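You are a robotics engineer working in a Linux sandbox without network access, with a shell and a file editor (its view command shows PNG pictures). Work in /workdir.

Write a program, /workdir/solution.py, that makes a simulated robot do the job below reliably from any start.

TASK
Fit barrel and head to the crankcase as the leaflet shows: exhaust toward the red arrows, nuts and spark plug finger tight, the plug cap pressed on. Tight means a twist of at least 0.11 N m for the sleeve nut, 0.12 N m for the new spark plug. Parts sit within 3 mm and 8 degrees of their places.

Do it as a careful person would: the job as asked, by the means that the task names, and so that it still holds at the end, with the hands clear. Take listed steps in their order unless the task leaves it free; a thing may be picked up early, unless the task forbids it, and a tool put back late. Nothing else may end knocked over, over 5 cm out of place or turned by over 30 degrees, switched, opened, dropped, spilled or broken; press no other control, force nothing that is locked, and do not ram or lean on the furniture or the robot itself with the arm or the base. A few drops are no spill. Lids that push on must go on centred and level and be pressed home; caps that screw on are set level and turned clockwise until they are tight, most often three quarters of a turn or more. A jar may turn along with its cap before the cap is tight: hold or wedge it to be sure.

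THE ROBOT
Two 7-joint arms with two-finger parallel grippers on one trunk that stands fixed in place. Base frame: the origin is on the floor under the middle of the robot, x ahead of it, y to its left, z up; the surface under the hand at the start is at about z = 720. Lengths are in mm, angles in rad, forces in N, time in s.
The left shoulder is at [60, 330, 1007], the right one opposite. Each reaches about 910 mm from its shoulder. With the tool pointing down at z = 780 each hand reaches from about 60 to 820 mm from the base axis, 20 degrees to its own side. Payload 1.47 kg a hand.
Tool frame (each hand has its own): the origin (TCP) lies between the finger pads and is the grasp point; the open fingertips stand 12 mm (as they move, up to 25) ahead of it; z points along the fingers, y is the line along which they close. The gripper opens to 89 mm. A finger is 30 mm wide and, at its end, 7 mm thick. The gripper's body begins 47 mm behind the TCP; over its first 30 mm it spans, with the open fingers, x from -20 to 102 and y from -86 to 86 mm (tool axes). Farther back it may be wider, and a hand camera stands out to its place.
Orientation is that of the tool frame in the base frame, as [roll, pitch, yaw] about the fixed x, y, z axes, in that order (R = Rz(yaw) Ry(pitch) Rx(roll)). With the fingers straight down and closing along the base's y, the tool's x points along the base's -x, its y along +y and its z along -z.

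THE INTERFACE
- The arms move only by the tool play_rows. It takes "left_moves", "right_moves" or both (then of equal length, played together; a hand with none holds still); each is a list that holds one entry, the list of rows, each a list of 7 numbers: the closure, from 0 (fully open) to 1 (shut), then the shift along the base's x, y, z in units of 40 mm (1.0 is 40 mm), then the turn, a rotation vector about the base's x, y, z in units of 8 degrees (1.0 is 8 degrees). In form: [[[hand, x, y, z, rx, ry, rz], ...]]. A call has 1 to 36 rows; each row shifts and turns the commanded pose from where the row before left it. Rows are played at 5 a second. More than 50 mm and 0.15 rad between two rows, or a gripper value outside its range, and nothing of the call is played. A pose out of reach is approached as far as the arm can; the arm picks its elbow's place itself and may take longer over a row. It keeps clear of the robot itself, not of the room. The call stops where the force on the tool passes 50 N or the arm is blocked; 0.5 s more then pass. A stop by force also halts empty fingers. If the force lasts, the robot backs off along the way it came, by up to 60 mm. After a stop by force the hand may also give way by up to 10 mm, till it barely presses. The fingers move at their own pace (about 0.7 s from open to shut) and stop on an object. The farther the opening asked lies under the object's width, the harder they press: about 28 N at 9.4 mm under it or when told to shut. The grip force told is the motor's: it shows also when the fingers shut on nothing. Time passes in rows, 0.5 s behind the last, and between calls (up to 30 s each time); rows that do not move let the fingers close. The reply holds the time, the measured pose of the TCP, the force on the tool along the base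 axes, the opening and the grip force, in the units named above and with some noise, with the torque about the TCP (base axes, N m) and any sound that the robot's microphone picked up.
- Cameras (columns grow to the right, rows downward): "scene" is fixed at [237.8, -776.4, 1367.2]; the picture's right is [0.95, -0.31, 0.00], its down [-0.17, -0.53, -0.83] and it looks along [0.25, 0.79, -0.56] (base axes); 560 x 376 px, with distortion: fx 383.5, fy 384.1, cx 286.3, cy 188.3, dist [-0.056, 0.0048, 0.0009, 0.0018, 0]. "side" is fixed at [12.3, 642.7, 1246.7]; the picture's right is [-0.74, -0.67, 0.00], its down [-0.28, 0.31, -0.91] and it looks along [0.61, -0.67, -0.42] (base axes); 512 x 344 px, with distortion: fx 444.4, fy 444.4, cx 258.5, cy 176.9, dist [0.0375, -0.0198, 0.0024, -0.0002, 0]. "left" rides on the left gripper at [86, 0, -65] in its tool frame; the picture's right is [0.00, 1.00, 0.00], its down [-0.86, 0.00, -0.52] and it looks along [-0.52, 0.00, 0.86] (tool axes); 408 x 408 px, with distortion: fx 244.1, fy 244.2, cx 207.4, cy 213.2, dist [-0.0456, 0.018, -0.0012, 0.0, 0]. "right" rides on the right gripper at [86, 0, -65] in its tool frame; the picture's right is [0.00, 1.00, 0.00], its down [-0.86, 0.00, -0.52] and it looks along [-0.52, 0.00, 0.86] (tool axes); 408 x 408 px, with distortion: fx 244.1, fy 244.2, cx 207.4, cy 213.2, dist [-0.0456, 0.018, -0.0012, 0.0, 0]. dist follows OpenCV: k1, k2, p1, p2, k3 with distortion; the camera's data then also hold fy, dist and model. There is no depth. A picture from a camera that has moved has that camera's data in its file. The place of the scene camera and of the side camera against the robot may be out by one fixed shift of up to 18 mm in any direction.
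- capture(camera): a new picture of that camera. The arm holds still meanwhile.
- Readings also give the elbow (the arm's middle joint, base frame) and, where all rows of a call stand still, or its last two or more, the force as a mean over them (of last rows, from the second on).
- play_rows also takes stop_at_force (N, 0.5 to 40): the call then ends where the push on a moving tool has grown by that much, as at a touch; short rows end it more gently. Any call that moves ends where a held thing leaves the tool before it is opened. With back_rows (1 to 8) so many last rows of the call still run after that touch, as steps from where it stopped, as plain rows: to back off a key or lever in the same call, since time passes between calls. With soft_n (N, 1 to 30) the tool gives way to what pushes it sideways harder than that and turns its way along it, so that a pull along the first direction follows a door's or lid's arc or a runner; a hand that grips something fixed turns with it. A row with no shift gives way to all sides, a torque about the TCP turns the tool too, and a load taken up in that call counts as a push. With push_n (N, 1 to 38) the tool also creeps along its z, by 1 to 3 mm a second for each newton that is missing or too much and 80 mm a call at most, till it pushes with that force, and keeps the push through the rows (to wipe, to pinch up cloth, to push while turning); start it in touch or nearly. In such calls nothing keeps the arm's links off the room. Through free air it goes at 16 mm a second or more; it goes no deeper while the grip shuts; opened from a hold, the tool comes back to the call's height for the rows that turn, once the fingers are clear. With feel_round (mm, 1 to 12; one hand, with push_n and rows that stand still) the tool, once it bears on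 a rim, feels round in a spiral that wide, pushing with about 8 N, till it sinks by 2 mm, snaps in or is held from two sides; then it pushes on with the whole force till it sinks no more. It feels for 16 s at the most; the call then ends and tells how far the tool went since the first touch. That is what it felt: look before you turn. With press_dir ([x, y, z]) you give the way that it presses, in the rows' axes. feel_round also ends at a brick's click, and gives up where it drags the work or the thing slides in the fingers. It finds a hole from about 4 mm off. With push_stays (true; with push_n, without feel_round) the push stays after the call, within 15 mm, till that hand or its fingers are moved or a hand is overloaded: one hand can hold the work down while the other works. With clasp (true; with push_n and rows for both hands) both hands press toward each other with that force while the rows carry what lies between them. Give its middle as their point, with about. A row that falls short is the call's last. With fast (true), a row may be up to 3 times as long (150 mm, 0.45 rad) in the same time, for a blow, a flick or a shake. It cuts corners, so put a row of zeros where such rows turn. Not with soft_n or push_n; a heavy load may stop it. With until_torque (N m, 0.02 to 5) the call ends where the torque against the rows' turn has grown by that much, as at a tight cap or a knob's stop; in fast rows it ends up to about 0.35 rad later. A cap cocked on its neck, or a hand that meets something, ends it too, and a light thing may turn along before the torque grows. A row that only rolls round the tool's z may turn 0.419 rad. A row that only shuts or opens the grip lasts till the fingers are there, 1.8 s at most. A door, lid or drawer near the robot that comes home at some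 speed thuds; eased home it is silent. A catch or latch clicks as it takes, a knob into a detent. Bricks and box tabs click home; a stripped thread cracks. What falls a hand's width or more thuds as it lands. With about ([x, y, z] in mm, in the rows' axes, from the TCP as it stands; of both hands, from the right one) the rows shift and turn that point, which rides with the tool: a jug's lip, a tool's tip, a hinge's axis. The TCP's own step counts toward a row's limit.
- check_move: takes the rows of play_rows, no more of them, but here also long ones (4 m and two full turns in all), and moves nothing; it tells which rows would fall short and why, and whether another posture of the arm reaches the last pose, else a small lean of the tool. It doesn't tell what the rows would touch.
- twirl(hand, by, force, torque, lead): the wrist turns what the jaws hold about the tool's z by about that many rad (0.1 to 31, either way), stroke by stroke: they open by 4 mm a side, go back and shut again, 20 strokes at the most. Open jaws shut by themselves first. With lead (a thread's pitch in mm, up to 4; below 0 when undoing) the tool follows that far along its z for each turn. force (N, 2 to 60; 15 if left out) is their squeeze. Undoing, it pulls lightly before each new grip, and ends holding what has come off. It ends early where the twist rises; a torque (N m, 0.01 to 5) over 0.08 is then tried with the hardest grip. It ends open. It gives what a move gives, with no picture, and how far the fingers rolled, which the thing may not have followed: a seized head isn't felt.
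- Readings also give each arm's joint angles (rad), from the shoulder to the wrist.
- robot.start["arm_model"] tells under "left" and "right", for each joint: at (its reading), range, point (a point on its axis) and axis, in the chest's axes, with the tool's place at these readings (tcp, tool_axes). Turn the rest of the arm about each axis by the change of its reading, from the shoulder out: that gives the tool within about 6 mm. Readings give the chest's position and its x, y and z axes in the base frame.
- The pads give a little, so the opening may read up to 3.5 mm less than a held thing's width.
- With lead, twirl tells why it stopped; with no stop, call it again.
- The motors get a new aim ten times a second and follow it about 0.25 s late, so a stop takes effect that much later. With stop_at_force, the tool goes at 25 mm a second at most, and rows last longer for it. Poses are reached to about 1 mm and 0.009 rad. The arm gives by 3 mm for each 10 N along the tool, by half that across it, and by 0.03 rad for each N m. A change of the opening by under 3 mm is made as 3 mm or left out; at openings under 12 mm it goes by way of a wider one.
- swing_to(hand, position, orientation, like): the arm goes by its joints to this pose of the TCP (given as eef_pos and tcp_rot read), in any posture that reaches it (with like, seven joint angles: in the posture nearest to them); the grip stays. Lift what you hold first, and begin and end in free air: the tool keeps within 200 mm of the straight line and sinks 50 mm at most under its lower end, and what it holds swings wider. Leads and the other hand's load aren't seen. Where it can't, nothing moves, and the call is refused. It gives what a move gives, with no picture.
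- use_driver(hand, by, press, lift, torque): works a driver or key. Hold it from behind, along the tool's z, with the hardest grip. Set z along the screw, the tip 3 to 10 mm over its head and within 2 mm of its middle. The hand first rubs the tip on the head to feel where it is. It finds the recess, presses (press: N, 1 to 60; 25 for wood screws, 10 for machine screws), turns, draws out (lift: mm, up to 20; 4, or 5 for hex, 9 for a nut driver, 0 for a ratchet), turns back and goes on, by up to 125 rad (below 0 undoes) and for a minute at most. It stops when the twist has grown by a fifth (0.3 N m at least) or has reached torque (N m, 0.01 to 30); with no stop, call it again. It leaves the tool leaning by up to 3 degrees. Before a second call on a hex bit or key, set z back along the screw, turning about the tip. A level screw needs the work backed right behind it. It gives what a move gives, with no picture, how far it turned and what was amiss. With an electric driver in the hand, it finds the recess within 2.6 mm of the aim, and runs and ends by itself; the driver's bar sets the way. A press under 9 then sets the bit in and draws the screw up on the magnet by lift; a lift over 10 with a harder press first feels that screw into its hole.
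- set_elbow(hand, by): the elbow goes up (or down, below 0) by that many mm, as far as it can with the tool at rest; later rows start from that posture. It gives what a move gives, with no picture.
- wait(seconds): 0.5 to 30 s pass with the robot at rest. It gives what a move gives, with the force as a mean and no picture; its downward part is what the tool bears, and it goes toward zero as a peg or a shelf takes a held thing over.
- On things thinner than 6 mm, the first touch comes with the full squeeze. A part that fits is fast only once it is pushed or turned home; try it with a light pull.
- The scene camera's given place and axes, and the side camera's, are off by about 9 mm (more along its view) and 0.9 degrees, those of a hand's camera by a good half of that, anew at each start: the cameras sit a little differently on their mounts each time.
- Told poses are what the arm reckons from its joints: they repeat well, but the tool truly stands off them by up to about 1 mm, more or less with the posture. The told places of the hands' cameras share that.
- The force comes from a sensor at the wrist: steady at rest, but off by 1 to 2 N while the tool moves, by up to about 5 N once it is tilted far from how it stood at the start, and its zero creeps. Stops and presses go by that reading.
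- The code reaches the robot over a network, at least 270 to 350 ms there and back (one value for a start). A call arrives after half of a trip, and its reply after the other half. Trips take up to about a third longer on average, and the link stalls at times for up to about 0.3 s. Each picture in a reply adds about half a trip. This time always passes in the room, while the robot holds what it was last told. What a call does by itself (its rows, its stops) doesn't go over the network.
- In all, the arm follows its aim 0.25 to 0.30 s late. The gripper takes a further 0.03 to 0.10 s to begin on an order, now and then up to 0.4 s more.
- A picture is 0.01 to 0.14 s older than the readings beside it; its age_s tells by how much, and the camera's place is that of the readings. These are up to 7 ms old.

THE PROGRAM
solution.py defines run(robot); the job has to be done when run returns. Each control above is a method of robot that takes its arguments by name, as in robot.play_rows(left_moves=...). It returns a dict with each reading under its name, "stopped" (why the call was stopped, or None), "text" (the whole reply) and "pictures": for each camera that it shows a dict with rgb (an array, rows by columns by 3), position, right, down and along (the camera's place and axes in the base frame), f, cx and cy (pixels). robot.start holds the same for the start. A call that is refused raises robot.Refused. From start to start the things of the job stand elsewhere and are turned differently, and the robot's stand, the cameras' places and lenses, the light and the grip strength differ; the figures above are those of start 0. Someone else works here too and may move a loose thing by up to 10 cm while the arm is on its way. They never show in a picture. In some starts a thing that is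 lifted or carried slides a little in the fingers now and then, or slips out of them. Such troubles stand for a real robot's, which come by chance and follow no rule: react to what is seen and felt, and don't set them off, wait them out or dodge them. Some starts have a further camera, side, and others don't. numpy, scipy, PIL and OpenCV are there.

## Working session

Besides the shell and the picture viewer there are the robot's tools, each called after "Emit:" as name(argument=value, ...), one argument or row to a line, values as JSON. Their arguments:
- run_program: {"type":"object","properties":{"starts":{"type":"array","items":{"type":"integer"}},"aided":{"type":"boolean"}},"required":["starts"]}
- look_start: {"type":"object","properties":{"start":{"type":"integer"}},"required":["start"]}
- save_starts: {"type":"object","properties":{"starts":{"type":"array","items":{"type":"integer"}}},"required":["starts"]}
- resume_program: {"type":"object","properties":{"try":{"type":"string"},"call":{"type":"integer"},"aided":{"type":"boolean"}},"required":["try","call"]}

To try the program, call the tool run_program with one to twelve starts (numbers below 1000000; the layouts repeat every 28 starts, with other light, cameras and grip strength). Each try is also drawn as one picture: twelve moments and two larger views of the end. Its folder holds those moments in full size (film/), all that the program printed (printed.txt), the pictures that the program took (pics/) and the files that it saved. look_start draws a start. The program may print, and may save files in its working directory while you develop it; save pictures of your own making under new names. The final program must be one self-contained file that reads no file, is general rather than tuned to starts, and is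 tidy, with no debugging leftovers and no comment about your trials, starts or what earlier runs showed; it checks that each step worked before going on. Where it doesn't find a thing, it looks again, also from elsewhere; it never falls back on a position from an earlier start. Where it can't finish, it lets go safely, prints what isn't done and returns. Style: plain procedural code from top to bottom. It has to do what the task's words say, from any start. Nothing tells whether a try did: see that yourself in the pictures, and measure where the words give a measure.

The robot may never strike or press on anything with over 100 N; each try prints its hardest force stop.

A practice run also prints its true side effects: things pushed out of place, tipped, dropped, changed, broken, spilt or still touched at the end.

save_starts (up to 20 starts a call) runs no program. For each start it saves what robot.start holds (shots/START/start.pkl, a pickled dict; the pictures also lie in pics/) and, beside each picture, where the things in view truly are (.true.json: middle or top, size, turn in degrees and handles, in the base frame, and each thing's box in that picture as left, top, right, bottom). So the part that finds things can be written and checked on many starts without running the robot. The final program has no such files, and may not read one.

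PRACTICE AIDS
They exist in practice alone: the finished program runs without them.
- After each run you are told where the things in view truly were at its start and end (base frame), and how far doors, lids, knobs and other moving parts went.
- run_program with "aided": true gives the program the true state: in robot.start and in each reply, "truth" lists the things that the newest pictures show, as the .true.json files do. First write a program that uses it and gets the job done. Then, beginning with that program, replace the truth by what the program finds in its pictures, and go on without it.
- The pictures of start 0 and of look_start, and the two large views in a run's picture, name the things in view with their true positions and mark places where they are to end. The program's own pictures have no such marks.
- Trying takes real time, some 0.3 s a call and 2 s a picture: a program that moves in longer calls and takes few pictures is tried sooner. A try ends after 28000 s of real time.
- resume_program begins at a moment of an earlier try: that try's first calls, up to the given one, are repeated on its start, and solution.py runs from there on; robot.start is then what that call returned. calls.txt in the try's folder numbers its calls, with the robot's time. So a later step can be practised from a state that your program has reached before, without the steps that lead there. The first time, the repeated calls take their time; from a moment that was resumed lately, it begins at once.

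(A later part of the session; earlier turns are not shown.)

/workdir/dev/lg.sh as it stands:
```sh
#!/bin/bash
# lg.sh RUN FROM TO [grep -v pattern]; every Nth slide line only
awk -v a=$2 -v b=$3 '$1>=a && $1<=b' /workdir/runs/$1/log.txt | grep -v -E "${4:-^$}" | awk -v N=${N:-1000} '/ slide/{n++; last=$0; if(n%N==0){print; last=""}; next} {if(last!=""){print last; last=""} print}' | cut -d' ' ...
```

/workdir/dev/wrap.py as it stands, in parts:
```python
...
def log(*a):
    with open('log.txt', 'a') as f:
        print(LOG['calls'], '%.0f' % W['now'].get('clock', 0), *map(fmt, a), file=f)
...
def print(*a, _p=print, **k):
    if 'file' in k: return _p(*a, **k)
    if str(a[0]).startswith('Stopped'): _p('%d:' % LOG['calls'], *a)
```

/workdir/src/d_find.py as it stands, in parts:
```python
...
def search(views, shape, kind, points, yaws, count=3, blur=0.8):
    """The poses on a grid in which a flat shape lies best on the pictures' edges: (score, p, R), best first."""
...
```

Emit:
run_program(
  starts=[85,87,88,91,93,94,95,96,98,99,107,109],
  aided=true,
)

```text
start 85: the program ran to its end; ended at 1913 s after 998 calls; force stops 0; side effects: none; picture: runs/031_start85/film.png
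truly, at the start (base frame, mm): base gasket middle [463.0, 510.0, 745.0], turned -90.0 degrees; cylinder barrel middle [311.0, 635.0, 773.0], turned 177.0 degrees; head gasket middle [463.0, 625.0, 745.0], turned -90.0 degrees; finned head middle [243.0, 342.0, 751.0], turned 12.0 degrees; washer middle [463.0, 165.0, 743.0], turned -90.0 degrees; washer middle [463.0, 115.0, 743.0], turned -90.0 degrees; washer middle [463.0, 65.0, 743.0], turned -90.0 degrees; washer middle [463.0, 15.0, 743.0], turned -90.0 degrees; sleeve nut middle [246.0, 9.0, 739.0], turned 25.0 degrees; sleeve nut middle [546.0, 304.0, 737.0], turned 2.0 degrees; sleeve nut middle [386.0, -9.0, 739.0], turned 12.0 degrees; sleeve nut middle [433.0, 169.0, 739.0], turned -2.0 degrees; new spark plug middle [536.0, 71.0, 735.0], turned -8.0 degrees; plug cap middle [297.0, 6.0, 742.0], turned 74.0 degrees; leaflet middle [642.0, 515.0, 995.0], turned -90.0 degrees; crankcase middle [393.0, 325.0, 835.0], turned -90.0 degrees
truly, at the end (base frame, mm): base gasket middle [393.0, 325.0, 829.0], turned -90.0 degrees; cylinder barrel middle [381.0, 325.0, 860.0], turned -90.0 degrees; head gasket middle [394.0, 325.0, 902.0], turned -90.0 degrees; finned head middle [394.0, 325.0, 922.0], turned -90.0 degrees; washer middle [366.0, 352.0, 918.0], turned 57.0 degrees; washer middle [420.0, 353.0, 918.0], turned -31.0 degrees; washer middle [366.0, 299.0, 918.0], turned -89.0 degrees; washer middle [420.0, 299.0, 918.0], turned 74.0 degrees; sleeve nut middle [366.0, 352.0, 936.0], turned 21.0 degrees; sleeve nut middle [366.0, 298.0, 936.0], turned -160.0 degrees; sleeve nut middle [420.0, 352.0, 936.0], turned -36.0 degrees; sleeve nut middle [420.0, 298.0, 936.0], turned -25.0 degrees;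 new spark plug middle [394.0, 325.0, 962.0], turned -159.0 degrees; plug cap middle [394.0, 325.0, 990.0], turned -121.0 degrees; leaflet middle [642.0, 515.0, 995.0], turned -90.0 degrees; crankcase middle [393.0, 325.0, 835.0], turned -90.0 degrees

start 87: the program ran to its end; ended at 3171 s after 1501 calls; force stops 0; side effects: none; picture: runs/031_start87/film.png
truly, at the start (base frame, mm): base gasket middle [763.0, 160.0, 745.0], turned -90.0 degrees; cylinder barrel middle [626.0, 155.0, 773.0], turned -90.0 degrees; head gasket middle [763.0, 275.0, 745.0], turned -90.0 degrees; finned head middle [659.0, 329.0, 751.0], turned 90.0 degrees; washer middle [763.0, -185.0, 743.0], turned -90.0 degrees; washer middle [763.0, -235.0, 743.0], turned -90.0 degrees; washer middle [763.0, -285.0, 743.0], turned -90.0 degrees; washer middle [763.0, -335.0, 743.0], turned -90.0 degrees; sleeve nut middle [857.0, -29.0, 727.0], turned 7.0 degrees; sleeve nut middle [747.0, -404.0, 739.0], turned -53.0 degrees; sleeve nut middle [654.0, -340.0, 739.0], turned -132.0 degrees; sleeve nut middle [562.0, -235.0, 739.0], turned -6.0 degrees; new spark plug middle [556.0, 8.0, 742.0], turned -123.0 degrees; plug cap middle [634.0, -156.0, 742.0], turned -61.0 degrees
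truly, at the end (base frame, mm): base gasket middle [694.0, -26.0, 829.0], turned -91.0 degrees; cylinder barrel middle [681.0, -26.0, 860.0], turned -90.0 degrees; head gasket middle [694.0, -27.0, 902.0], turned -91.0 degrees; finned head middle [694.0, -26.0, 922.0], turned 89.0 degrees; sleeve nut middle [667.0, -53.0, 936.0], turned -62.0 degrees; sleeve nut middle [721.0, -53.0, 936.0], turned 144.0 degrees; sleeve nut middle [721.0, 1.0, 936.0], turned 148.0 degrees; sleeve nut middle [667.0, 1.0, 936.0], turned 157.0 degrees; new spark plug middle [694.0, -26.0, 962.0], turned -180.0 degrees; plug cap middle [694.0, -26.0, 990.0], turned -179.0 degrees

start 88: the program ran to its end; ended at 3077 s after 1497 calls; force stops 0; side effects: none; picture: runs/031_start88/film.png
truly, at the start (base frame, mm): base gasket middle [763.0, 210.0, 745.0], turned -90.0 degrees; cylinder barrel middle [553.0, 157.0, 773.0], turned 4.0 degrees; head gasket middle [763.0, 325.0, 745.0], turned -90.0 degrees; finned head middle [601.0, 364.0, 751.0], turned -16.0 degrees; washer middle [763.0, -185.0, 743.0], turned -90.0 degrees; washer middle [763.0, -235.0, 743.0], turned -90.0 degrees; washer middle [763.0, -285.0, 743.0], turned -90.0 degrees; sleeve nut middle [575.0, -314.0, 739.0], turned -31.0 degrees; sleeve nut middle [571.0, -140.0, 739.0], turned 20.0 degrees; sleeve nut middle [838.0, -187.0, 734.0], turned 0.0 degrees; sleeve nut middle [667.0, -129.0, 739.0], turned 146.0 degrees; new spark plug middle [558.0, 35.0, 742.0], turned -153.0 degrees; plug cap middle [690.0, -250.0, 742.0], turned 59.0 degrees; crankcase middle [693.0, 25.0, 835.0], turned -90.0 degrees; engine board middle [663.0, 25.0, 734.0], turned -90.0 degrees
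truly, at the end (base frame, mm): base gasket middle [693.0, 25.0, 829.0], turned -90.0 degrees; cylinder barrel middle [681.0, 26.0, 860.0], turned -91.0 degrees; head gasket middle [693.0, 26.0, 902.0], turned -90.0 degrees; finned head middle [694.0, 26.0, 922.0], turned -91.0 degrees; washer middle [721.0, 53.0, 918.0], turned -123.0 degrees; washer middle [666.0, -1.0, 918.0], turned -101.0 degrees; washer middle [720.0, -1.0, 918.0], turned -113.0 degrees; washer middle [667.0, 53.0, 918.0], turned -83.0 degrees; sleeve nut middle [721.0, 52.0, 936.0], turned -148.0 degrees; sleeve nut middle [667.0, 53.0, 936.0], turned 144.0 degrees; sleeve nut middle [666.0, -1.0, 936.0], turned -144.0 degrees; sleeve nut middle [720.0, -2.0, 936.0], turned -163.0 degrees; new spark plug middle [694.0, 26.0, 964.0], turned 9.0 degrees; plug cap middle [694.0, 26.0, 992.0], turned -177.0 degrees

start 91: the program ran to its end; ended at 2886 s after 1401 calls; force stops 0; side effects: none; picture: runs/031_start91/film.png
truly, at the start (base frame, mm): base gasket middle [763.0, 210.0, 745.0], turned -90.0 degrees; cylinder barrel middle [626.0, 205.0, 773.0], turned -90.0 degrees; head gasket middle [763.0, 325.0, 745.0], turned -90.0 degrees; finned head middle [614.0, 386.0, 751.0], turned -59.0 degrees; washer middle [763.0, -135.0, 743.0], turned -90.0 degrees; washer middle [763.0, -185.0, 743.0], turned -90.0 degrees; washer middle [763.0, -235.0, 743.0], turned -90.0 degrees; washer middle [763.0, -285.0, 743.0], turned -90.0 degrees; sleeve nut middle [671.0, -212.0, 739.0], turned 33.0 degrees; sleeve nut middle [564.0, 96.0, 739.0], turned -58.0 degrees; sleeve nut middle [538.0, -76.0, 739.0], turned -156.0 degrees; sleeve nut middle [584.0, -290.0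, 739.0], turned 12.0 degrees; new spark plug middle [730.0, -330.0, 742.0], turned 154.0 degrees; plug cap middle [568.0, -229.0, 742.0], turned 120.0 degrees
truly, at the end (base frame, mm): base gasket middle [694.0, 25.0, 829.0], turned -91.0 degrees; cylinder barrel middle [682.0, 25.0, 860.0], turned -91.0 degrees; head gasket middle [694.0, 26.0, 902.0], turned -90.0 degrees; finned head middle [694.0, 25.0, 922.0], turned -90.0 degrees; washer middle [721.0, -2.0, 918.0], turned -46.0 degrees; washer middle [667.0, -2.0, 918.0], turned -16.0 degrees; washer middle [667.0, 52.0, 918.0], turned -7.0 degrees; washer middle [721.0, 52.0, 918.0], turned -1.0 degrees; sleeve nut middle [721.0, 52.0, 936.0], turned -157.0 degrees; sleeve nut middle [667.0, 52.0, 936.0], turned 96.0 degrees; sleeve nut middle [721.0, -2.0, 936.0], turned -113.0 degrees; sleeve nut middle [667.0, -2.0, 936.0], turned -160.0 degrees; new spark plug middle [694.0, 25.0, 962.0], turned -169.0 degrees; plug cap middle [694.0, 25.0, 990.0], turned -165.0 degrees

start 93: the program ran to its end; ended at 1716 s after 895 calls; force stops 0; side effects: none; picture: runs/031_start93/film.png
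truly, at the start (base frame, mm): base gasket middle [563.0, 110.0, 745.0], turned -90.0 degrees; cylinder barrel middle [396.0, 111.0, 773.0], turned 116.0 degrees; head gasket middle [563.0, 225.0, 745.0], turned -90.0 degrees; finned head middle [443.0, 240.0, 751.0], turned -90.0 degrees; washer middle [563.0, -235.0, 743.0], turned -90.0 degrees; washer middle [563.0, -285.0, 743.0], turned -90.0 degrees; washer middle [563.0, -335.0, 743.0], turned -90.0 degrees; washer middle [563.0, -385.0, 743.0], turned -90.0 degrees; sleeve nut middle [381.0, -174.0, 739.0], turned 59.0 degrees; sleeve nut middle [640.0, -74.0, 727.0], turned 15.0 degrees; sleeve nut middle [451.0, -424.0, 739.0], turned -58.0 degrees; sleeve nut middle [382.0, -294.0, 739.0], turned 95.0 degrees; new spark plug middle [337.0, -364.0, 742.0], turned 93.0 degrees; plug cap middle [381.0, -231.0, 742.0], turned 43.0 degrees; crankcase middle [493.0, -75.0, 835.0], turned -90.0 degrees; leaflet middle [742.0, 115.0, 995.0], turned -90.0 degrees
truly, at the end (base frame, mm): base gasket middle [494.0, -76.0, 829.0], turned -90.0 degrees; cylinder barrel middle [481.0, -76.0, 860.0], turned -90.0 degrees; head gasket middle [494.0, -75.0, 902.0], turned -91.0 degrees; finned head middle [494.0, -75.0, 922.0], turned -91.0 degrees; washer middle [466.0, -49.0, 918.0], turned -92.0 degrees; washer middle [521.0, -48.0, 918.0], turned -107.0 degrees; washer middle [466.0, -102.0, 918.0], turned -15.0 degrees; washer middle [520.0, -103.0, 918.0], turned 28.0 degrees; sleeve nut middle [520.0, -103.0, 936.0], turned -44.0 degrees; sleeve nut middle [636.0, -80.0, 727.0], turned 0.0 degrees; sleeve nut middle [520.0, -49.0, 936.0], turned 102.0 degrees; sleeve nut middle [466.0, -48.0, 936.0],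 turned 93.0 degrees; new spark plug middle [337.0, -364.0, 742.0], turned 92.0 degrees; plug cap middle [383.0, -231.0, 742.0], turned -6.0 degrees; old engine middle [686.0, 644.0, 852.0], turned -90.0 degrees; spark plug middle [641.0, 451.0, 926.0], turned -90.0 degrees
891: Stopped: the nut could not be fitted. Not done: nut, plug, cap.

start 94: the program ran to its end; ended at 1941 s after 1035 calls; force stops 0; side effects: none; picture: runs/031_start94/film.png
truly, at the start (base frame, mm): base gasket middle [663.0, 160.0, 745.0], turned -90.0 degrees; cylinder barrel middle [526.0, 155.0, 773.0], turned -90.0 degrees; head gasket middle [663.0, 275.0, 745.0], turned -90.0 degrees; finned head middle [480.0, 292.0, 751.0], turned 170.0 degrees; washer middle [663.0, -185.0, 743.0], turned -90.0 degrees; washer middle [663.0, -235.0, 743.0], turned -90.0 degrees; washer middle [663.0, -285.0, 743.0], turned -90.0 degrees; washer middle [663.0, -335.0, 743.0], turned -90.0 degrees; sleeve nut middle [734.0, 32.0, 736.0], turned 1.0 degrees; sleeve nut middle [691.0, -28.0, 739.0], turned -18.0 degrees; sleeve nut middle [476.0, -362.0, 739.0], turned -30.0 degrees; sleeve nut middle [523.0, -343.0, 739.0], turned -87.0 degrees; new spark plug middle [449.0, -251.0, 742.0], turned -152.0 degrees; plug cap middle [464.0, -142.0, 742.0], turned -178.0 degrees; crankcase middle [593.0, -25.0, 835.0], turned -90.0 degrees; engine board middle [563.0, -25.0, 734.0], turned -90.0 degrees
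truly, at the end (base frame, mm): base gasket middle [593.0, -26.0, 829.0], turned -90.0 degrees; cylinder barrel middle [581.0, -26.0, 860.0], turned -90.0 degrees; head gasket middle [593.0, -25.0, 902.0], turned -89.0 degrees; finned head middle [594.0, -26.0, 922.0], turned 89.0 degrees; washer middle [620.0, -53.0, 918.0], turned -137.0 degrees; washer middle [566.0, -52.0, 918.0], turned -141.0 degrees; sleeve nut middle [566.0, -53.0, 936.0], turned 150.0 degrees; sleeve nut middle [620.0, -53.0, 936.0], turned -147.0 degrees; sleeve nut middle [566.0, 1.0, 936.0], turned 110.0 degrees; sleeve nut middle [620.0, 1.0, 936.0], turned 130.0 degrees; new spark plug middle [594.0, -26.0, 962.0], turned -131.0 degrees; plug cap middle [594.0, -26.0, 990.0], turned -123.0 degrees

start 95: the program ran to its end; ended at 2029 s after 1039 calls; force stops 0; side effects: none; picture: runs/031_start95/film.png
truly, at the start (base frame, mm): base gasket middle [713.0, 160.0, 745.0], turned -90.0 degrees; cylinder barrel middle [565.0, 153.0, 773.0], turned -108.0 degrees; head gasket middle [713.0, 275.0, 745.0], turned -90.0 degrees; finned head middle [550.0, 327.0, 751.0], turned 121.0 degrees; washer middle [713.0, -185.0, 743.0], turned -90.0 degrees; washer middle [713.0, -235.0, 743.0], turned -90.0 degrees; washer middle [713.0, -285.0, 743.0], turned -90.0 degrees; washer middle [713.0, -335.0, 743.0], turned -90.0 degrees; sleeve nut middle [506.0, -211.0, 739.0], turned -131.0 degrees; sleeve nut middle [716.0, -373.0, 739.0], turned 179.0 degrees; sleeve nut middle [572.0, -147.0, 739.0], turned 3.0 degrees; sleeve nut middle [611.0, -181.0, 739.0], turned -35.0 degrees; new spark plug middle [539.0, -37.0, 744.0], turned -131.0 degrees; plug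 cap middle [614.0, -351.0, 742.0], turned -140.0 degrees
truly, at the end (base frame, mm): base gasket middle [644.0, -26.0, 829.0], turned -91.0 degrees; cylinder barrel middle [631.0, -26.0, 860.0], turned -90.0 degrees; head gasket middle [644.0, -26.0, 902.0], turned -89.0 degrees; finned head middle [644.0, -26.0, 922.0], turned 90.0 degrees; washer middle [671.0, -53.0, 918.0], turned -167.0 degrees; washer middle [617.0, 1.0, 918.0], turned -68.0 degrees; washer middle [617.0, -53.0, 918.0], turned -110.0 degrees; sleeve nut middle [617.0, 1.0, 936.0], turned 132.0 degrees; sleeve nut middle [617.0, -53.0, 936.0], turned 107.0 degrees; sleeve nut middle [671.0, 1.0, 936.0], turned 132.0 degrees; sleeve nut middle [671.0, -53.0, 936.0], turned 121.0 degrees; new spark plug middle [644.0, -26.0, 962.0], turned -142.0 degrees; plug cap middle [644.0, -26.0, 990.0], turned -170.0 degrees

start 96: the program ran to its end; ended at 2013 s after 1027 calls; force stops 0; side effects: none; picture: runs/031_start96/film.png
truly, at the start (base frame, mm): base gasket middle [563.0, 210.0, 745.0], turned -90.0 degrees; cylinder barrel middle [400.0, 202.0, 773.0], turned 176.0 degrees; head gasket middle [563.0, 325.0, 745.0], turned -90.0 degrees; finned head middle [359.0, 335.0, 751.0], turned -156.0 degrees; washer middle [563.0, -135.0, 743.0], turned -90.0 degrees; washer middle [563.0, -185.0, 743.0], turned -90.0 degrees; washer middle [563.0, -235.0, 743.0], turned -90.0 degrees; washer middle [563.0, -285.0, 743.0], turned -90.0 degrees; sleeve nut middle [381.0, 47.0, 739.0], turned 109.0 degrees; sleeve nut middle [435.0, -258.0, 739.0], turned -88.0 degrees; sleeve nut middle [355.0, -134.0, 739.0], turned 15.0 degrees; sleeve nut middle [382.0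, -302.0, 739.0], turned -63.0 degrees; new spark plug middle [393.0, -247.0, 742.0], turned -146.0 degrees; plug cap middle [598.0, 7.0, 742.0], turned 122.0 degrees; crankcase middle [493.0, 25.0, 835.0], turned -90.0 degrees; leaflet middle [725.0, 219.0, 995.0], turned -89.0 degrees
truly, at the end (base frame, mm): base gasket middle [493.0, 25.0, 829.0], turned -90.0 degrees; cylinder barrel middle [480.0, 25.0, 860.0], turned -91.0 degrees; head gasket middle [492.0, 25.0, 902.0], turned -90.0 degrees; finned head middle [493.0, 24.0, 922.0], turned -90.0 degrees; washer middle [520.0, 51.0, 918.0], turned -15.0 degrees; washer middle [466.0, -2.0, 918.0], turned -119.0 degrees; washer middle [466.0, 51.0, 918.0], turned -106.0 degrees; washer middle [520.0, -3.0, 918.0], turned -102.0 degrees; sleeve nut middle [520.0, 52.0, 936.0], turned 113.0 degrees; sleeve nut middle [520.0, -2.0, 936.0], turned -133.0 degrees; sleeve nut middle [466.0, -2.0, 936.0], turned 106.0 degrees; sleeve nut middle [466.0, 52.0, 936.0], turned 109.0 degrees; new spark plug middle [493.0, 24.0, 962.0], turned -100.0 degrees; plug cap middle [493.0, 24.0, 990.0], turned -109.0 degrees; spark plug middle [641.0, 551.0, 926.0], turned -90.0 degrees; clutch cover middle [456.0, -667.0, 740.0], turned -90.0 degrees

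start 98: the program ran to its end; ended at 617 s after 328 calls; force stops 0; side effects: none; picture: runs/031_start98/film.png
truly, at the start (base frame, mm): base gasket middle [613.0, 260.0, 745.0], turned -90.0 degrees; cylinder barrel middle [408.0, 265.0, 773.0], turned 74.0 degrees; head gasket middle [613.0, 375.0, 745.0], turned -90.0 degrees; finned head middle [511.0, 422.0, 751.0], turned -176.0 degrees; washer middle [613.0, -85.0, 743.0], turned -90.0 degrees; washer middle [613.0, -135.0, 743.0], turned -90.0 degrees; washer middle [613.0, -185.0, 743.0], turned -90.0 degrees; washer middle [613.0, -235.0, 743.0], turned -90.0 degrees; sleeve nut middle [552.0, -196.0, 739.0], turned -79.0 degrees; sleeve nut middle [484.0, -151.0, 739.0], turned 90.0 degrees; sleeve nut middle [696.0, -31.0, 727.0], turned -22.0 degrees; sleeve nut middle [641.0, -278.0, 739.0], turned 64.0 degrees; new spark plug middle [611.0, -326.0, 731.0], turned -91.0 degrees; plug cap middle [565.0, -269.0, 742.0], turned 62.0 degrees; crankcase middle [543.0, 75.0, 835.0], turned -90.0 degrees
truly, at the end (base frame, mm): cylinder barrel middle [530.0, 75.0, 860.0], turned -90.0 degrees; head gasket middle [547.0, 75.0, 922.0], turned -90.0 degrees; finned head middle [511.0, 422.0, 751.0], turned -176.0 degrees; washer middle [613.0, -85.0, 743.0], turned -90.0 degrees; washer middle [613.0, -135.0, 743.0], turned -90.0 degrees; washer middle [613.0, -185.0, 743.0], turned -90.0 degrees; washer middle [613.0, -235.0, 743.0], turned -90.0 degrees; sleeve nut middle [552.0, -196.0, 739.0], turned -67.0 degrees; sleeve nut middle [484.0, -151.0, 739.0], turned 77.0 degrees; sleeve nut middle [696.0, -31.0, 727.0], turned -22.0 degrees; sleeve nut middle [641.0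, -278.0, 739.0], turned 52.0 degrees; new spark plug middle [611.0, -326.0, 731.0], turned -90.0 degrees; plug cap middle [563.0, -267.0, 742.0], turned 131.0 degrees; clutch cover middle [506.0, -617.0, 740.0], turned -90.0 degrees
325: Stopped: the head gasket could not be fitted. Not done: head gasket, head, washer, washer, washer, washer, nut, nut, nut, nut, plug, cap.

start 99: the program ran to its end; ended at 2780 s after 1324 calls; force stops 0; side effects: none; picture: runs/031_start99/film.png
truly, at the start (base frame, mm): base gasket middle [763.0, 210.0, 745.0], turned -90.0 degrees; cylinder barrel middle [607.0, 237.0, 773.0], turned -32.0 degrees; head gasket middle [763.0, 325.0, 745.0], turned -90.0 degrees; finned head middle [662.0, 390.0, 751.0], turned 88.0 degrees; washer middle [763.0, -135.0, 743.0], turned -90.0 degrees; washer middle [763.0, -185.0, 743.0], turned -90.0 degrees; washer middle [763.0, -235.0, 743.0], turned -90.0 degrees; washer middle [763.0, -285.0, 743.0], turned -90.0 degrees; sleeve nut middle [733.0, -100.0, 739.0], turned -48.0 degrees; sleeve nut middle [823.0, -193.0, 739.0], turned 33.0 degrees; sleeve nut middle [763.0, -357.0, 739.0], turned 56.0 degrees; sleeve nut middle [741.0, -320.0, 739.0], turned 72.0 degrees; new spark plug middle [552.0, 37.0, 742.0], turned 92.0 degrees; plug cap middle [591.0, -136.0, 742.0], turned 53.0 degrees; clutch cover middle [656.0, -667.0, 740.0], turned -90.0 degrees
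truly, at the end (base frame, mm): base gasket middle [693.0, 25.0, 829.0], turned -90.0 degrees; cylinder barrel middle [680.0, 26.0, 860.0], turned -91.0 degrees; head gasket middle [693.0, 26.0, 902.0], turned -90.0 degrees; finned head middle [693.0, 25.0, 922.0], turned 90.0 degrees; washer middle [720.0, -2.0, 918.0], turned -49.0 degrees; washer middle [666.0, 52.0, 918.0], turned -37.0 degrees; washer middle [666.0, -1.0, 918.0], turned -36.0 degrees; washer middle [720.0, 52.0, 918.0], turned -60.0 degrees; sleeve nut middle [720.0, -2.0, 936.0], turned 137.0 degrees; sleeve nut middle [666.0, -2.0, 936.0], turned 122.0 degrees; sleeve nut middle [666.0, 52.0, 936.0], turned 146.0 degrees; sleeve nut middle [720.0, 52.0, 936.0], turned -170.0 degrees; new spark plug middle [693.0, 25.0, 962.0], turned -116.0 degrees; plug cap middle [693.0, 25.0, 990.0], turned -154.0 degrees

start 107: the program ran to its end; ended at 2288 s after 1148 calls; force stops 0; side effects: none; picture: runs/031_start107/film.png
truly, at the start (base frame, mm): base gasket middle [563.0, 110.0, 745.0], turned -90.0 degrees; cylinder barrel middle [381.0, 111.0, 773.0], turned -49.0 degrees; head gasket middle [563.0, 225.0, 745.0], turned -90.0 degrees; finned head middle [449.0, 287.0, 751.0], turned 75.0 degrees; washer middle [563.0, -235.0, 743.0], turned -90.0 degrees; washer middle [563.0, -285.0, 743.0], turned -90.0 degrees; washer middle [563.0, -335.0, 743.0], turned -90.0 degrees; washer middle [563.0, -385.0, 743.0], turned -90.0 degrees; sleeve nut middle [619.0, -354.0, 739.0], turned 7.0 degrees; sleeve nut middle [596.0, -68.0, 739.0], turned 43.0 degrees; sleeve nut middle [393.0, -422.0, 739.0], turned -173.0 degrees; sleeve nut middle [379.0, -225.0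, 739.0], turned 128.0 degrees; new spark plug middle [609.0, -26.0, 742.0], turned -26.0 degrees; plug cap middle [623.0, -248.0, 742.0], turned 126.0 degrees; crankcase middle [493.0, -75.0, 835.0], turned -90.0 degrees; engine board middle [463.0, -75.0, 734.0], turned -90.0 degrees
truly, at the end (base frame, mm): base gasket middle [493.0, -75.0, 829.0], turned -91.0 degrees; cylinder barrel middle [481.0, -75.0, 860.0], turned -90.0 degrees; head gasket middle [493.0, -75.0, 902.0], turned -90.0 degrees; finned head middle [494.0, -75.0, 922.0], turned 90.0 degrees; washer middle [520.0, -48.0, 918.0], turned 12.0 degrees; washer middle [520.0, -102.0, 918.0], turned -141.0 degrees; washer middle [466.0, -48.0, 918.0], turned -127.0 degrees; washer middle [466.0, -102.0, 918.0], turned -68.0 degrees; sleeve nut middle [466.0, -102.0, 936.0], turned -150.0 degrees; sleeve nut middle [520.0, -48.0, 936.0], turned -139.0 degrees; sleeve nut middle [520.0, -102.0, 936.0], turned -35.0 degrees; sleeve nut middle [466.0, -48.0, 936.0], turned -129.0 degrees; new spark plug middle [494.0, -75.0, 962.0], turned -126.0 degrees; plug cap middle [494.0, -75.0, 990.0], turned -123.0 degrees; old engine middle [686.0, 644.0, 852.0], turned -90.0 degrees; spark plug middle [641.0, 451.0, 926.0], turned -90.0 degrees

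start 109: the program ran to its end; ended at 2013 s after 1086 calls; force stops 0; side effects: none; picture: runs/031_start109/film.png
truly, at the start (base frame, mm): base gasket middle [563.0, 210.0, 745.0], turned -90.0 degrees; cylinder barrel middle [432.0, 253.0, 773.0], turned -2.0 degrees; head gasket middle [563.0, 325.0, 745.0], turned -90.0 degrees; finned head middle [432.0, 387.0, 751.0], turned 159.0 degrees; washer middle [563.0, -135.0, 743.0], turned -90.0 degrees; washer middle [563.0, -185.0, 743.0], turned -90.0 degrees; washer middle [563.0, -235.0, 743.0], turned -90.0 degrees; washer middle [563.0, -285.0, 743.0], turned -90.0 degrees; sleeve nut middle [492.0, 152.0, 739.0], turned 21.0 degrees; sleeve nut middle [553.0, -374.0, 727.0], turned 75.0 degrees; sleeve nut middle [363.0, -59.0, 739.0], turned 160.0 degrees; sleeve nut middle [389.0, -284.0, 739.0], turned 78.0 degrees; new spark plug middle [336.0, 10.0, 742.0], turned 30.0 degrees; plug cap middle [514.0, -169.0, 742.0], turned 82.0 degrees; leaflet middle [742.0, 215.0, 995.0], turned -90.0 degrees; crankcase middle [493.0, 25.0, 835.0], turned -90.0 degrees
truly, at the end (base frame, mm): cylinder barrel middle [482.0, 26.0, 860.0], turned -90.0 degrees; head gasket middle [495.0, 25.0, 902.0], turned -90.0 degrees; finned head middle [493.0, 26.0, 922.0], turned 90.0 degrees; washer middle [521.0, 53.0, 918.0], turned -155.0 degrees; washer middle [467.0, -1.0, 918.0], turned -20.0 degrees; washer middle [521.0, -1.0, 918.0], turned -8.0 degrees; washer middle [467.0, 53.0, 918.0], turned -15.0 degrees; sleeve nut middle [467.0, 53.0, 936.0], turned 104.0 degrees; sleeve nut middle [467.0, -1.0, 936.0], turned -120.0 degrees; sleeve nut middle [521.0, 53.0, 936.0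], turned 112.0 degrees; sleeve nut middle [521.0, -1.0, 936.0], turned 107.0 degrees; new spark plug middle [493.0, 26.0, 962.0], turned 125.0 degrees; plug cap middle [493.0, 26.0, 990.0], turned -146.0 degrees; clutch cover middle [456.0, -667.0, 740.0], turned -90.0 degrees; spark plug middle [641.0, 551.0, 926.0], turned -90.0 degrees
```

```bash
cd /workdir; for s in 85 87 88 91 93 94 95 96 98 99 107 109; do echo "== $s: $(grep DONE runs/031_start$s/log.txt | awk '{printf "%s ", $1}')"; grep -E 'TROUBLE|HEARD|CRASH' runs/031_start$s/log.txt | grep -v -E 'swing_to was|snap' | cut -d' ' -f1,3- | sed 's/TROUBLE //' | cut -c1-120 | head -14; done
```

```text
== 85: 40 78 127 166 248 276 306 343 375 460 548 624 734 911 996 
222 the head did not slide down put_on
753 the fingers did not get hold of the plug take
785 the fingers did not get hold of the plug take
== 87: 34 75 126 163 206 238 278 312 345 478 690 896 1175 1367 1499 
492 no free way for the right arm travel<take
707 no free way for the right arm travel<take
735 no free way for the right arm travel<take
925 the fingers did not get hold of the nut take
926 no free way for the right arm travel<park<look_at<survey
926 no free way for the right arm travel<park<look_at<survey
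986 the fingers did not get hold of the nut take
987 no free way for the right arm travel<look_at<survey<recover
987 no free way for the right arm travel<look_at<survey<recover
987 no free way for the right arm travel<park<look_at<survey
987 no free way for the right arm travel<park<look_at<survey
987 no free way for the right arm travel<park<look_at<survey
987 no free way for the right arm travel<park<look_at<survey
987 no free way for the right arm travel<park<look_at<survey
== 88: 43 80 129 170 206 245 281 311 342 528 947 1028 1218 1372 1492 
== 91: 34 72 211 251 287 328 365 398 432 655 847 988 1192 1312 1398 
86 the barrel cannot be fitted in this grip put_on
88 the barrel cannot be fitted in this grip put_on
124 the barrel cannot be fitted in this grip put_on
126 the barrel cannot be fitted in this grip put_on
682 the nut is not where it was take
876 the left arm did not get where it was sent (stopped (left hand): the held thing left the tool; the commanded pose is
1011 HEARD thud
1011 the right arm did not get where it was sent (stopped (right hand): the held thing left the tool; the commanded pose
== 93: 38 86 136 178 212 245 282 316 351 430 532 660 
557 the fingers did not get hold of the nut take
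559 no free way for the right arm travel<look_at<survey<recover
559 no free way for the right arm travel<look_at<survey<recover
559 no free way for the right arm travel<park<look_at<survey
677 no free way for the right arm travel<take
717 the fingers did not get hold of the nut take
744 no free way for the right arm travel<take
768 no free way for the right arm travel<take
811 the fingers did not get hold of the nut take
812 no free way for the right arm travel<look_at<survey<recover
855 the fingers did not get hold of the nut take
891 the fingers did not get hold of the nut take
891 the nut could not be fitted run
== 94: 41 85 137 173 224 256 296 332 368 460 604 693 838 903 1030 
175 the head is not where it was take
== 95: 42 86 148 199 262 300 335 369 403 522 601 684 768 866 1036 
210 HEARD thud
210 the left arm did not get where it was sent (stopped (left hand): the held thing left the tool; the commanded pose is
768 no pose from which to look at [ 813. -398.  742.] look_at<examine_rod
768 no pose from which to look at [ 813. -398.  742.] look_at<examine_rod
768 no pose from which to look at [ 813. -398.  742.] look_at<examine_rod
768 no pose from which to look at [ 813. -398.  742.] look_at<examine_rod
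768 the plug is not where it was examine_rod
883 the cap is not where it was take
933 the right hand did not get where it was sent (None) settle<feel_on<put_on
== 96: 37 80 135 172 202 235 266 305 338 458 591 716 807 885 1025 
908 the fingers did not get hold of the cap take
== 98: 37 81 134 
165 the head gasket slipped out of the fingers check_grip<slide<feel_on<put_on
192 no head gasket was found run
218 no head gasket was found run
245 no head gasket was found run
270 no head gasket was found run
295 no head gasket was found run
325 no head gasket was found run
325 the head gasket could not be fitted run
== 99: 34 70 126 173 215 250 286 320 354 546 774 889 1030 1205 1320 
== 107: 39 78 129 169 206 237 272 311 344 507 622 764 929 1037 1143 
368 the fingers did not get hold of the nut take
533 the nut is not where it was take
== 109: 37 76 127 164 207 243 283 317 350 445 571 697 814 913 1080 
979 the cap did not slide down put_on
```

```bash
cd /workdir; W=150 N=1 dev/lg.sh 031_start98 146 168 'fit orange|settle' | cut -c1-150; echo; W=120 dev/lg.sh 031_start88 1300 1366 'fit' | cut -d' ' -f1,3-14
```

```text
146 l [614.7 373.8 780] [-0.8 -0.7 -0.8] -0.01 w76.0/16 take 
147 look l measure_load<measure_load<put_on 
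147 load head gasket [613.5 373.6 769.1] tilt 1 by [0 -0.1 0.1] [-0.1 -0.9 0] 0.56 0.59 TRUE [0.5 0.4 -1.1] 0
148 l [614.4 374.2 803.9] [-0.6 -0.3 -1.3] -0.01 w76.0/16 travel<put_on 
149 l [646.1 379.5 1062.2] [-0.2 -0.7 -1.1] -0.02 w76.0/16 travel<put_on 
150 l [500.9 80.9 1073.5] [-0.7 -0.3 -1] -0.01 w76.0/16 travel<put_on 
151 l [544.5 74 980] [-0.5 0.1 -0.8] 0.00 w76.0/16 travel<put_on 
152 l [545.5 75.3 964.1] [-0.6 -0.7 -0.8] -0.02 w76.0/16 travel<put_on 
153 look l measure_load<measure_load<feel_on 
153 load head gasket [543.9 75.2 950] tilt 6 by [-0.3 0 -3.2] [-1 6.3 0.4] 0.38 0.58 TRUE [0.1 -0.2 0] 6
162 l [543.8 74 956.9] [-0.4 -0.3 -0.9] -0.01 w76.0/16 slide<feel_on 
163 l [543.8 73.9 955.8] [-0.6 -0.5 -1] -0.01 w76.0/16 slide<feel_on 
164 l [543.7 74 954.5] [-0.8 -0.5 -0.7] -0.01 w76.0/16 slide<feel_on 
165 l [543.7 72.4 955.2] [-1 -3 0.6] -0.04 w69.4/1 slide<feel_on  row 2 : the held thing left the tool
165 TROUBLE the head gasket slipped out of the fingers check_grip<slide<feel_on<put_on
166 l [543.6 72.1 954.5] [-0.7 -1.5 -0.4] -0.01 w69.4/1 get_clear<recover 
167 l [543.3 72.7 978.3] [-0.5 -0.6 -0.6] -0.01 w69.0/0 travel<look_at 
168 l [545.4 375.9 976.3] [-0.7 -0.7 -0.3] 0.00 w69.0/0 travel<look_at 

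1300 [693.1 30.5 976.5] [-2.5 3.3 1] 0.08 w20.8/21 arc<screw_in 
1301 [693.6 30.7 976.4] [-2.7 3.5 1] 0.07 w20.8/21 arc<screw_in 
1302 [693.9 30.7 976.4] [-2.7 4 0.9] 0.07 w20.8/21 arc<screw_in 
1303 [694.1 30.5 976.3] [0.1 2.7 0.9] 0.10 w20.8/21 arc<screw_in 
1304 [694.4 30.5 976.3] [1 2.4 0.8] 0.11 w20.8/20 arc<screw_in 
1305 [694.7 30.2 976.3] [0.4 4.4 0.9] 0.06 w20.8/21 arc<screw_in 
1306 [688.4 22.4 977.5] [-1 0.6 0.9] -0.05 w31.2/0 arc<screw_in 
1307 [692.8 29.6 977.3] [-0.2 0.8 1] 0.04 w20.8/21 arc<screw_in 
1308 [693 29.6 977.3] [0.5 1.9 1.1] 0.07 w20.8/21 arc<screw_in 
1309 [693.2 29.6 977.3] [0.4 2.6 1] 0.09 w20.8/21 arc<screw_in 
1310 [693.4 29.8 977.4] [1.2 2.5 0.9] 0.10 w20.8/21 arc<screw_in 
1311 [693.6 29.8 977.4] [1.4 2.6 0.8] 0.09 w20.8/21 arc<screw_in 
1312 [693.9 29.8 977.3] [1.5 2.4 0.9] 0.09 w20.8/21 arc<screw_in 
1313 [694.3 29.7 977.3] [1.6 2 1] 0.08 w20.8/21 arc<screw_in 
1314 [689 22.3 978] [-1 0.7 0.7] -0.06 w31.2/0 arc<screw_in 
1315 [689 22.6 977.7] [-1.5 -0.3 1.6] -0.06 w20.8/21 arc<screw_in  row 4
1316 [689 22.8 977.7] [-0.8 0.7 0.7] -0.06 w20.8/21 arc<screw_in 
1317 [688.7 23.2 977.8] [-0.9 0.6 0.9] -0.07 w20.8/21 arc<screw_in 
1318 [692.6 28.8 977.3] [1.3 2.9 0.9] 0.09 w20.8/21 arc<screw_in 
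1319 [692.8 28.9 977.3] [1.3 2.8 0.9] 0.10 w20.8/21 arc<screw_in 
1320 [693.1 28.9 977.3] [2.1 2.4 0.8] 0.10 w20.8/21 arc<screw_in 
1321 [693.3 28.9 977.3] [1.8 2.3 0.9] 0.09 w20.8/21 arc<screw_in 
1322 [693.5 28.9 977.3] [1.9 2.4 0.7] 0.10 w20.8/21 arc<screw_in 
1323 [693.7 28.8 977.3] [2.1 2.3 0.8] 0.10 w20.8/21 arc<screw_in 
1324 [693.9 28.7 977.3] [2.7 1.9 0.8] 0.10 w20.8/21 arc<screw_in 
1325 [689.2 23.2 977.8] [-1 0.5 0.7] -0.06 w31.2/0 arc<screw_in 
1326 [692.6 28.3 977.4] [1.8 -2.5 0.8] 0.09 w20.8/21 arc<screw_in 
1327 [692.9 28.4 977.4] [-1.3 -1.4 1.2] 0.08 w20.8/21 arc<screw_in 
1328 [693.1 28.4 977.4] [-0.5 -3.1 0.9] 0.08 w20.8/21 arc<screw_in 
1329 [693.2 28.4 977.5] [-0.1 -3.2 0.8] 0.10 w20.8/21 arc<screw_in 
1330 [693.3 28.5 977.4] [0.1 -3.2 1.1] 0.09 w20.8/21 arc<screw_in 
1331 [693.6 28.5 977.4] [0 -3.1 1] 0.08 w20.8/20 arc<screw_in 
1332 [694.1 28.5 977.2] [-2.6 -1.4 1.2] 0.08 w20.8/21 arc<screw_in 
1333 [689.7 24.1 977.4] [-0.9 0.7 0.7] -0.05 w31.2/0 arc<screw_in 
1334 [692.8 27.8 977.4] [0.4 -2.7 0.9] 0.08 w20.8/21 arc<screw_in 
1335 [693 27.8 977.4] [-0.1 -2.8 0.8] 0.09 w20.8/20 arc<screw_in 
1336 [693.1 28 977.3] [0.5 -2.6 0.9] 0.08 w20.8/21 arc<screw_in 
1337 [693.2 27.9 977.3] [0.4 -2.5 0.9] 0.08 w20.8/21 arc<screw_in 
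1338 [693.3 27.9 977.2] [-1 -2.4 0.9] 0.07 w20.8/21 arc<screw_in 
1339 [693.4 28 977.1] [0.1 -3.1 1] 0.09 w20.8/20 arc<screw_in 
1340 [693.6 27.9 977.1] [-2.4 -0.8 1.4] 0.08 w20.8/21 arc<screw_in 
1341 [689.7 23.9 977.5] [-1.1 1 0.9] -0.09 w31.2/0 arc<screw_in 
1342 [690.3 26.6 977.7] [-0.2 -0.4 0.8] -0.01 w20.8/21 arc<screw_in  row 11
1343 [690.4 26.7 977.7] [-1.1 1 0.9] 0.00 w20.8/21 arc<screw_in 
1344 [690.6 26.9 977.7] [-1.2 0.6 0.7] 0.02 w20.8/21 arc<screw_in 
1345 [690.7 27 977.7] [-1.4 0.5 1] 0.01 w20.8/20 arc<screw_in 
1346 [690.9 27.1 977.5] [-1 0.5 1.1] 0.01 w20.8/21 arc<screw_in 
1347 [691.1 27.2 977.5] [-1.2 0.8 0.9] 0.01 w20.8/21 arc<screw_in 
1348 [691.2 27.3 977.5] [-1 0.2 1.2] 0.03 w20.8/21 arc<screw_in 
1349 [691.4 27.4 977.5] [-1.1 1 0.8] 0.03 w20.8/21 arc<screw_in 
1350 [691.6 27.6 977.4] [-1.5 0.9 0.8] 0.04 w20.8/21 arc<screw_in 
1351 [691.8 27.7 977.4] [-2.6 -0.5 1] 0.04 w20.8/21 arc<screw_in 
1352 [692 27.8 977.3] [-3.1 -0.9 1.1] 0.05 w20.8/21 arc<screw_in 
1353 [692 28 977.6] [-3.1 -0.8 0.9] 0.04 w20.8/20 arc<screw_in 
1354 [692.2 28.1 977.6] [-3.4 -1.3 1.2] 0.05 w20.8/21 arc<screw_in 
1355 [692.4 28.2 977.6] [-3.1 -1 0.9] 0.05 w20.8/21 arc<screw_in 
1356 [692.7 28.2 977.6] [-2.8 -1.1 0.9] 0.06 w20.8/20 arc<screw_in 
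1357 [692.9 28.2 977.6] [-3.6 -1 0.9] 0.08 w20.8/21 arc<screw_in 
1358 [693.4 28.6 977.6] [-1.5 0.5 0.7] 0.05 w31.2/0 jaws<screw_in 
1359 [692.8 29 1007.7] [-0.6 0.8 0.7] 0.03 w31.2/0 screw_in 
1360 [693 28.5 1055.1] [-1 0.8 0.5] 0.07 w31.2/0 travel<park 
1361 [568.4 393.5 1120.4] [-1 0.6 0.7] -0.01 w31.2/0 travel<park 
1362 [251.2 560.1 1097.8] [-1.2 1 0.8] 0.00 w31.2/0 travel<park 
1363 [541.6 -472.4 1069.1] [-0.9 0.9 -0.1] -0.01 w88.8/0 travel<look_at 
1364 [582.3 24.3 979.7] [-1.6 -1.2 -0.5] 0.12 w88.8/0 travel<look_at 
1365 r look_at<shows_in_place 
1366 [540.5 -471.6 1070.4] [-1.3 0.7 0.1] 0.04 w88.8/0 travel<park 
```

```bash
cd /workdir; cat > dev/tq.py <<'E'
import re,sys,glob,numpy as np
for f in sorted(glob.glob('/workdir/runs/%s_*/log.txt'%sys.argv[1]),key=lambda f:int(re.search(r'start(\d+)',f)[1])):
    L=[l for l in open(f) if ' . ' in l];out=[]
    def P(l):
        m=re.search(r'\[(.*?)\] \[(.*?)\] (\S+) w([\d.]+)/(\d+)',l);return np.array(m[1].split(),float),np.array(m[2].split(),float),float(m[3]),float(m[4]),int(m[5])
    n=0;peak=0
    for a,b,c in zip(L,L[1:],L[2:]):
        if 'arc<screw_in' in a: n+=1
        if 'arc<screw_in' in a and 'jaws<screw_in' in b and ' screw_in' in c:
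            A,B=P(a),P(b);out.append('%.2f(w%.1f,%d)'%(A[2]-B[2],A[3],n));n=0;g=A[4]
    print(re.search(r'start(\d+)',f)[1],'grip',g if out else '',' '.join(out))
E
python dev/tq.py 031; python dev/tq.py 026;  python dev/tq.py 030
```

```text
85 grip 28 0.21(w14.4,20) 0.21(w14.4,23) 0.20(w14.4,24) 0.20(w14.4,21) 0.19(w20.9,23)
87 grip 26 0.29(w14.5,76) 0.20(w14.5,129) 0.19(w14.5,71) 0.25(w14.5,53) 0.44(w21.5,48)
88 grip 21 0.20(w15.2,124) 0.14(w15.6,333) 0.27(w14.4,20) 0.16(w14.4,74) 0.03(w20.8,78)
91 grip 26 0.17(w14.4,133) 0.19(w14.4,85) 0.25(w14.4,29) 0.17(w14.4,71) 0.47(w21.2,49)
93 grip 28 0.21(w13.9,25) 0.21(w14.5,29) 0.20(w14.5,34)
94 grip 28 0.19(w14.4,38) 0.18(w15.6,37) 0.20(w15.2,34) 0.21(w14.8,53) 0.50(w21.6,14)
95 grip 28 0.18(w14.3,64) 0.23(w14.3,24) 0.22(w14.9,22) 0.21(w14.3,28) 0.18(w20.8,24)
96 grip 28 0.19(w14.9,19) 0.21(w14.3,32) 0.25(w14.3,29) 0.26(w14.3,41) 0.20(w20.8,15)
98 grip  
99 grip 28 0.19(w14.3,103) 0.21(w14.9,89) 0.20(w13.9,19) 0.18(w15.2,46) 0.14(w20.8,119)
107 grip 27 0.21(w14.4,28) 0.19(w14.1,19) 0.19(w14.4,54) 0.28(w14.8,73) 0.20(w20.7,15)
109 grip 28 0.23(w15.2,28) 0.19(w14.7,58) 0.21(w15.6,32) 0.17(w14.1,36) 0.23(w20.9,13)
29 grip 28 0.19(w14.4,49) 0.22(w14.4,27) 0.20(w14.8,29)
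30 grip  
31 grip  
32 grip  
38 grip  
39 grip  
40 grip  
42 grip  
43 grip  
49 grip 28 0.22(w14.5,26) 0.21(w15.1,31) 0.24(w14.8,35) 0.21(w14.5,22) 0.44(w23.1,21)
51 grip 28 0.20(w14.3,21) 0.19(w15.1,29) 0.22(w14.9,37)
53 grip 28 0.18(w14.0,19) 0.19(w15.1,30) 0.17(w14.0,29) 0.24(w14.8,29) 0.50(w21.3,16)
39 grip 28 0.20(w14.3,85) 0.20(w14.3,20) 0.24(w13.9,30) 0.20(w14.3,21) 0.44(w22.0,14)
```

```bash
cd /workdir; cat > dev/strokes.py <<'E'
import re,sys
f='/workdir/runs/%s/log.txt'%sys.argv[1];a,b=map(int,sys.argv[2:4]);cur=[]
for l in open(f):
    m=re.search(r'^(\d+) .*\. . \[(.*?)\] \[(.*?)\] (\S+) w([\d.]+)/(\d+) (\S+)(.*)',l)
    if m and a<=int(m[1])<=b and 'screw_in' in m[7]:
        if int(m[6])<5:
            if cur: print(m[1],len(cur),' '.join(cur[:2]),'..',' '.join(cur[2:][-3:]),'| open',m[4])
            cur=[]
        else: cur.append('%s/%s%s'%(m[4],m[5],'!'*bool(m[8].strip())))
E
python dev/strokes.py 031_start88 560 947 | awk 'NR%3==0 || NR>36'; python dev/strokes.py 031_start88 1230 1372
```

```text
612 1 -0.02/14.0 ..  | open -0.02
618 1 -0.02/14.0 ..  | open -0.01
624 1 -0.02/14.0 ..  | open -0.02
630 1 -0.03/14.0 ..  | open -0.01
636 1 -0.01/14.0 ..  | open -0.04
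642 1 -0.03/14.0 ..  | open -0.02
648 1 -0.04/14.0 ..  | open -0.05
654 1 -0.03/14.0 ..  | open -0.03
660 1 -0.08/14.0 ..  | open -0.04
666 1 -0.02/14.0 ..  | open -0.03
672 1 -0.06/14.0 ..  | open -0.03
678 1 -0.04/14.0 ..  | open -0.04
686 7 -0.04/16.0 -0.01/16.0 .. -0.04/15.2 -0.05/15.2 -0.08/14.8 | open -0.06
707 20 -0.12/14.4 0.05/14.0 .. -0.02/15.6 -0.05/15.2 -0.05/14.8 | open -0.04
728 20 -0.13/14.4 -0.10/14.0 .. -0.04/15.6 -0.07/15.2 -0.06/15.2 | open -0.03
743 14 -0.11/14.8 -0.13/14.4 .. -0.02/15.6 -0.03/15.2 -0.05/15.2 | open -0.04
764 20 -0.13/14.8 -0.14/14.4 .. -0.06/15.6 -0.08/15.6 -0.08/15.2 | open -0.03
784 19 -0.11/14.8 -0.15/14.4 .. 0.02/16.0 -0.02/15.6 -0.05/15.6 | open -0.05
795 10 0.05/16.0 0.03/16.0 .. -0.02/16.0 -0.03/15.6 -0.08/15.6 | open -0.05
806 10 0.05/16.0 0.04/16.0 .. -0.04/16.0 -0.04/15.6 -0.06/15.6 | open -0.07
817 10 0.04/16.0 0.03/16.0 .. -0.06/16.0 -0.03/15.6 -0.05/15.6 | open -0.07
828 10 0.06/15.6 0.02/16.0 .. -0.03/16.0 -0.07/15.6 -0.06/15.6 | open -0.06
839 10 0.04/15.6 0.04/16.0 .. -0.06/16.0 0.00/15.6 -0.03/15.6 | open -0.05
850 10 0.03/15.6 0.05/16.0 .. -0.01/16.0 -0.06/15.6 -0.07/15.6 | open -0.05
861 10 -0.03/15.6 0.05/16.0 .. -0.01/16.0 -0.02/15.6 -0.06/15.6 | open -0.05
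872 10 0.04/15.6 0.06/16.0 .. -0.02/16.0 -0.02/16.0 -0.03/15.6 | open -0.04
883 10 0.05/15.6 -0.01/16.0 .. 0.01/16.0 -0.01/16.0 -0.05/15.6 | open -0.04
894 10 0.07/15.6 0.05/16.0 .. -0.03/16.0 -0.02/16.0 -0.05/15.6 | open -0.03
905 10 0.07/15.6 0.07/16.0 .. 0.00/16.0 0.00/16.0 -0.01/15.6 | open -0.03
916 10 0.08/15.6 0.06/16.0 .. 0.02/16.0 0.02/16.0 -0.01/15.6 | open -0.04
927 10 0.09/15.6 0.09/16.0 .. 0.02/16.0 -0.04/16.0 -0.06/15.6 | open -0.05
938 10 0.05/15.6 0.08/16.0 .. 0.00/16.0 -0.02/16.0 -0.06/15.6 | open -0.05
940 1 0.09/15.6 ..  | open -0.05
1287 7 0.07/24.0 0.08/24.0 .. 0.07/24.0 0.08/24.0 0.09/24.0 | open -0.05
1298 10 0.00/20.8 0.00/20.8 .. 0.10/20.8 0.06/20.8 0.09/20.8 | open -0.06
1306 7 0.07/20.8 0.08/20.8 .. 0.10/20.8 0.11/20.8 0.06/20.8 | open -0.05
1314 7 0.04/20.8 0.07/20.8 .. 0.09/20.8 0.09/20.8 0.08/20.8 | open -0.06
1325 10 -0.06/20.8! -0.06/20.8 .. 0.10/20.8 0.10/20.8 0.10/20.8 | open -0.06
1333 7 0.09/20.8 0.08/20.8 .. 0.09/20.8 0.08/20.8 0.08/20.8 | open -0.05
1341 7 0.08/20.8 0.09/20.8 .. 0.07/20.8 0.09/20.8 0.08/20.8 | open -0.09
1358 16 -0.01/20.8! 0.00/20.8 .. 0.05/20.8 0.06/20.8 0.08/20.8 | open 0.05
```

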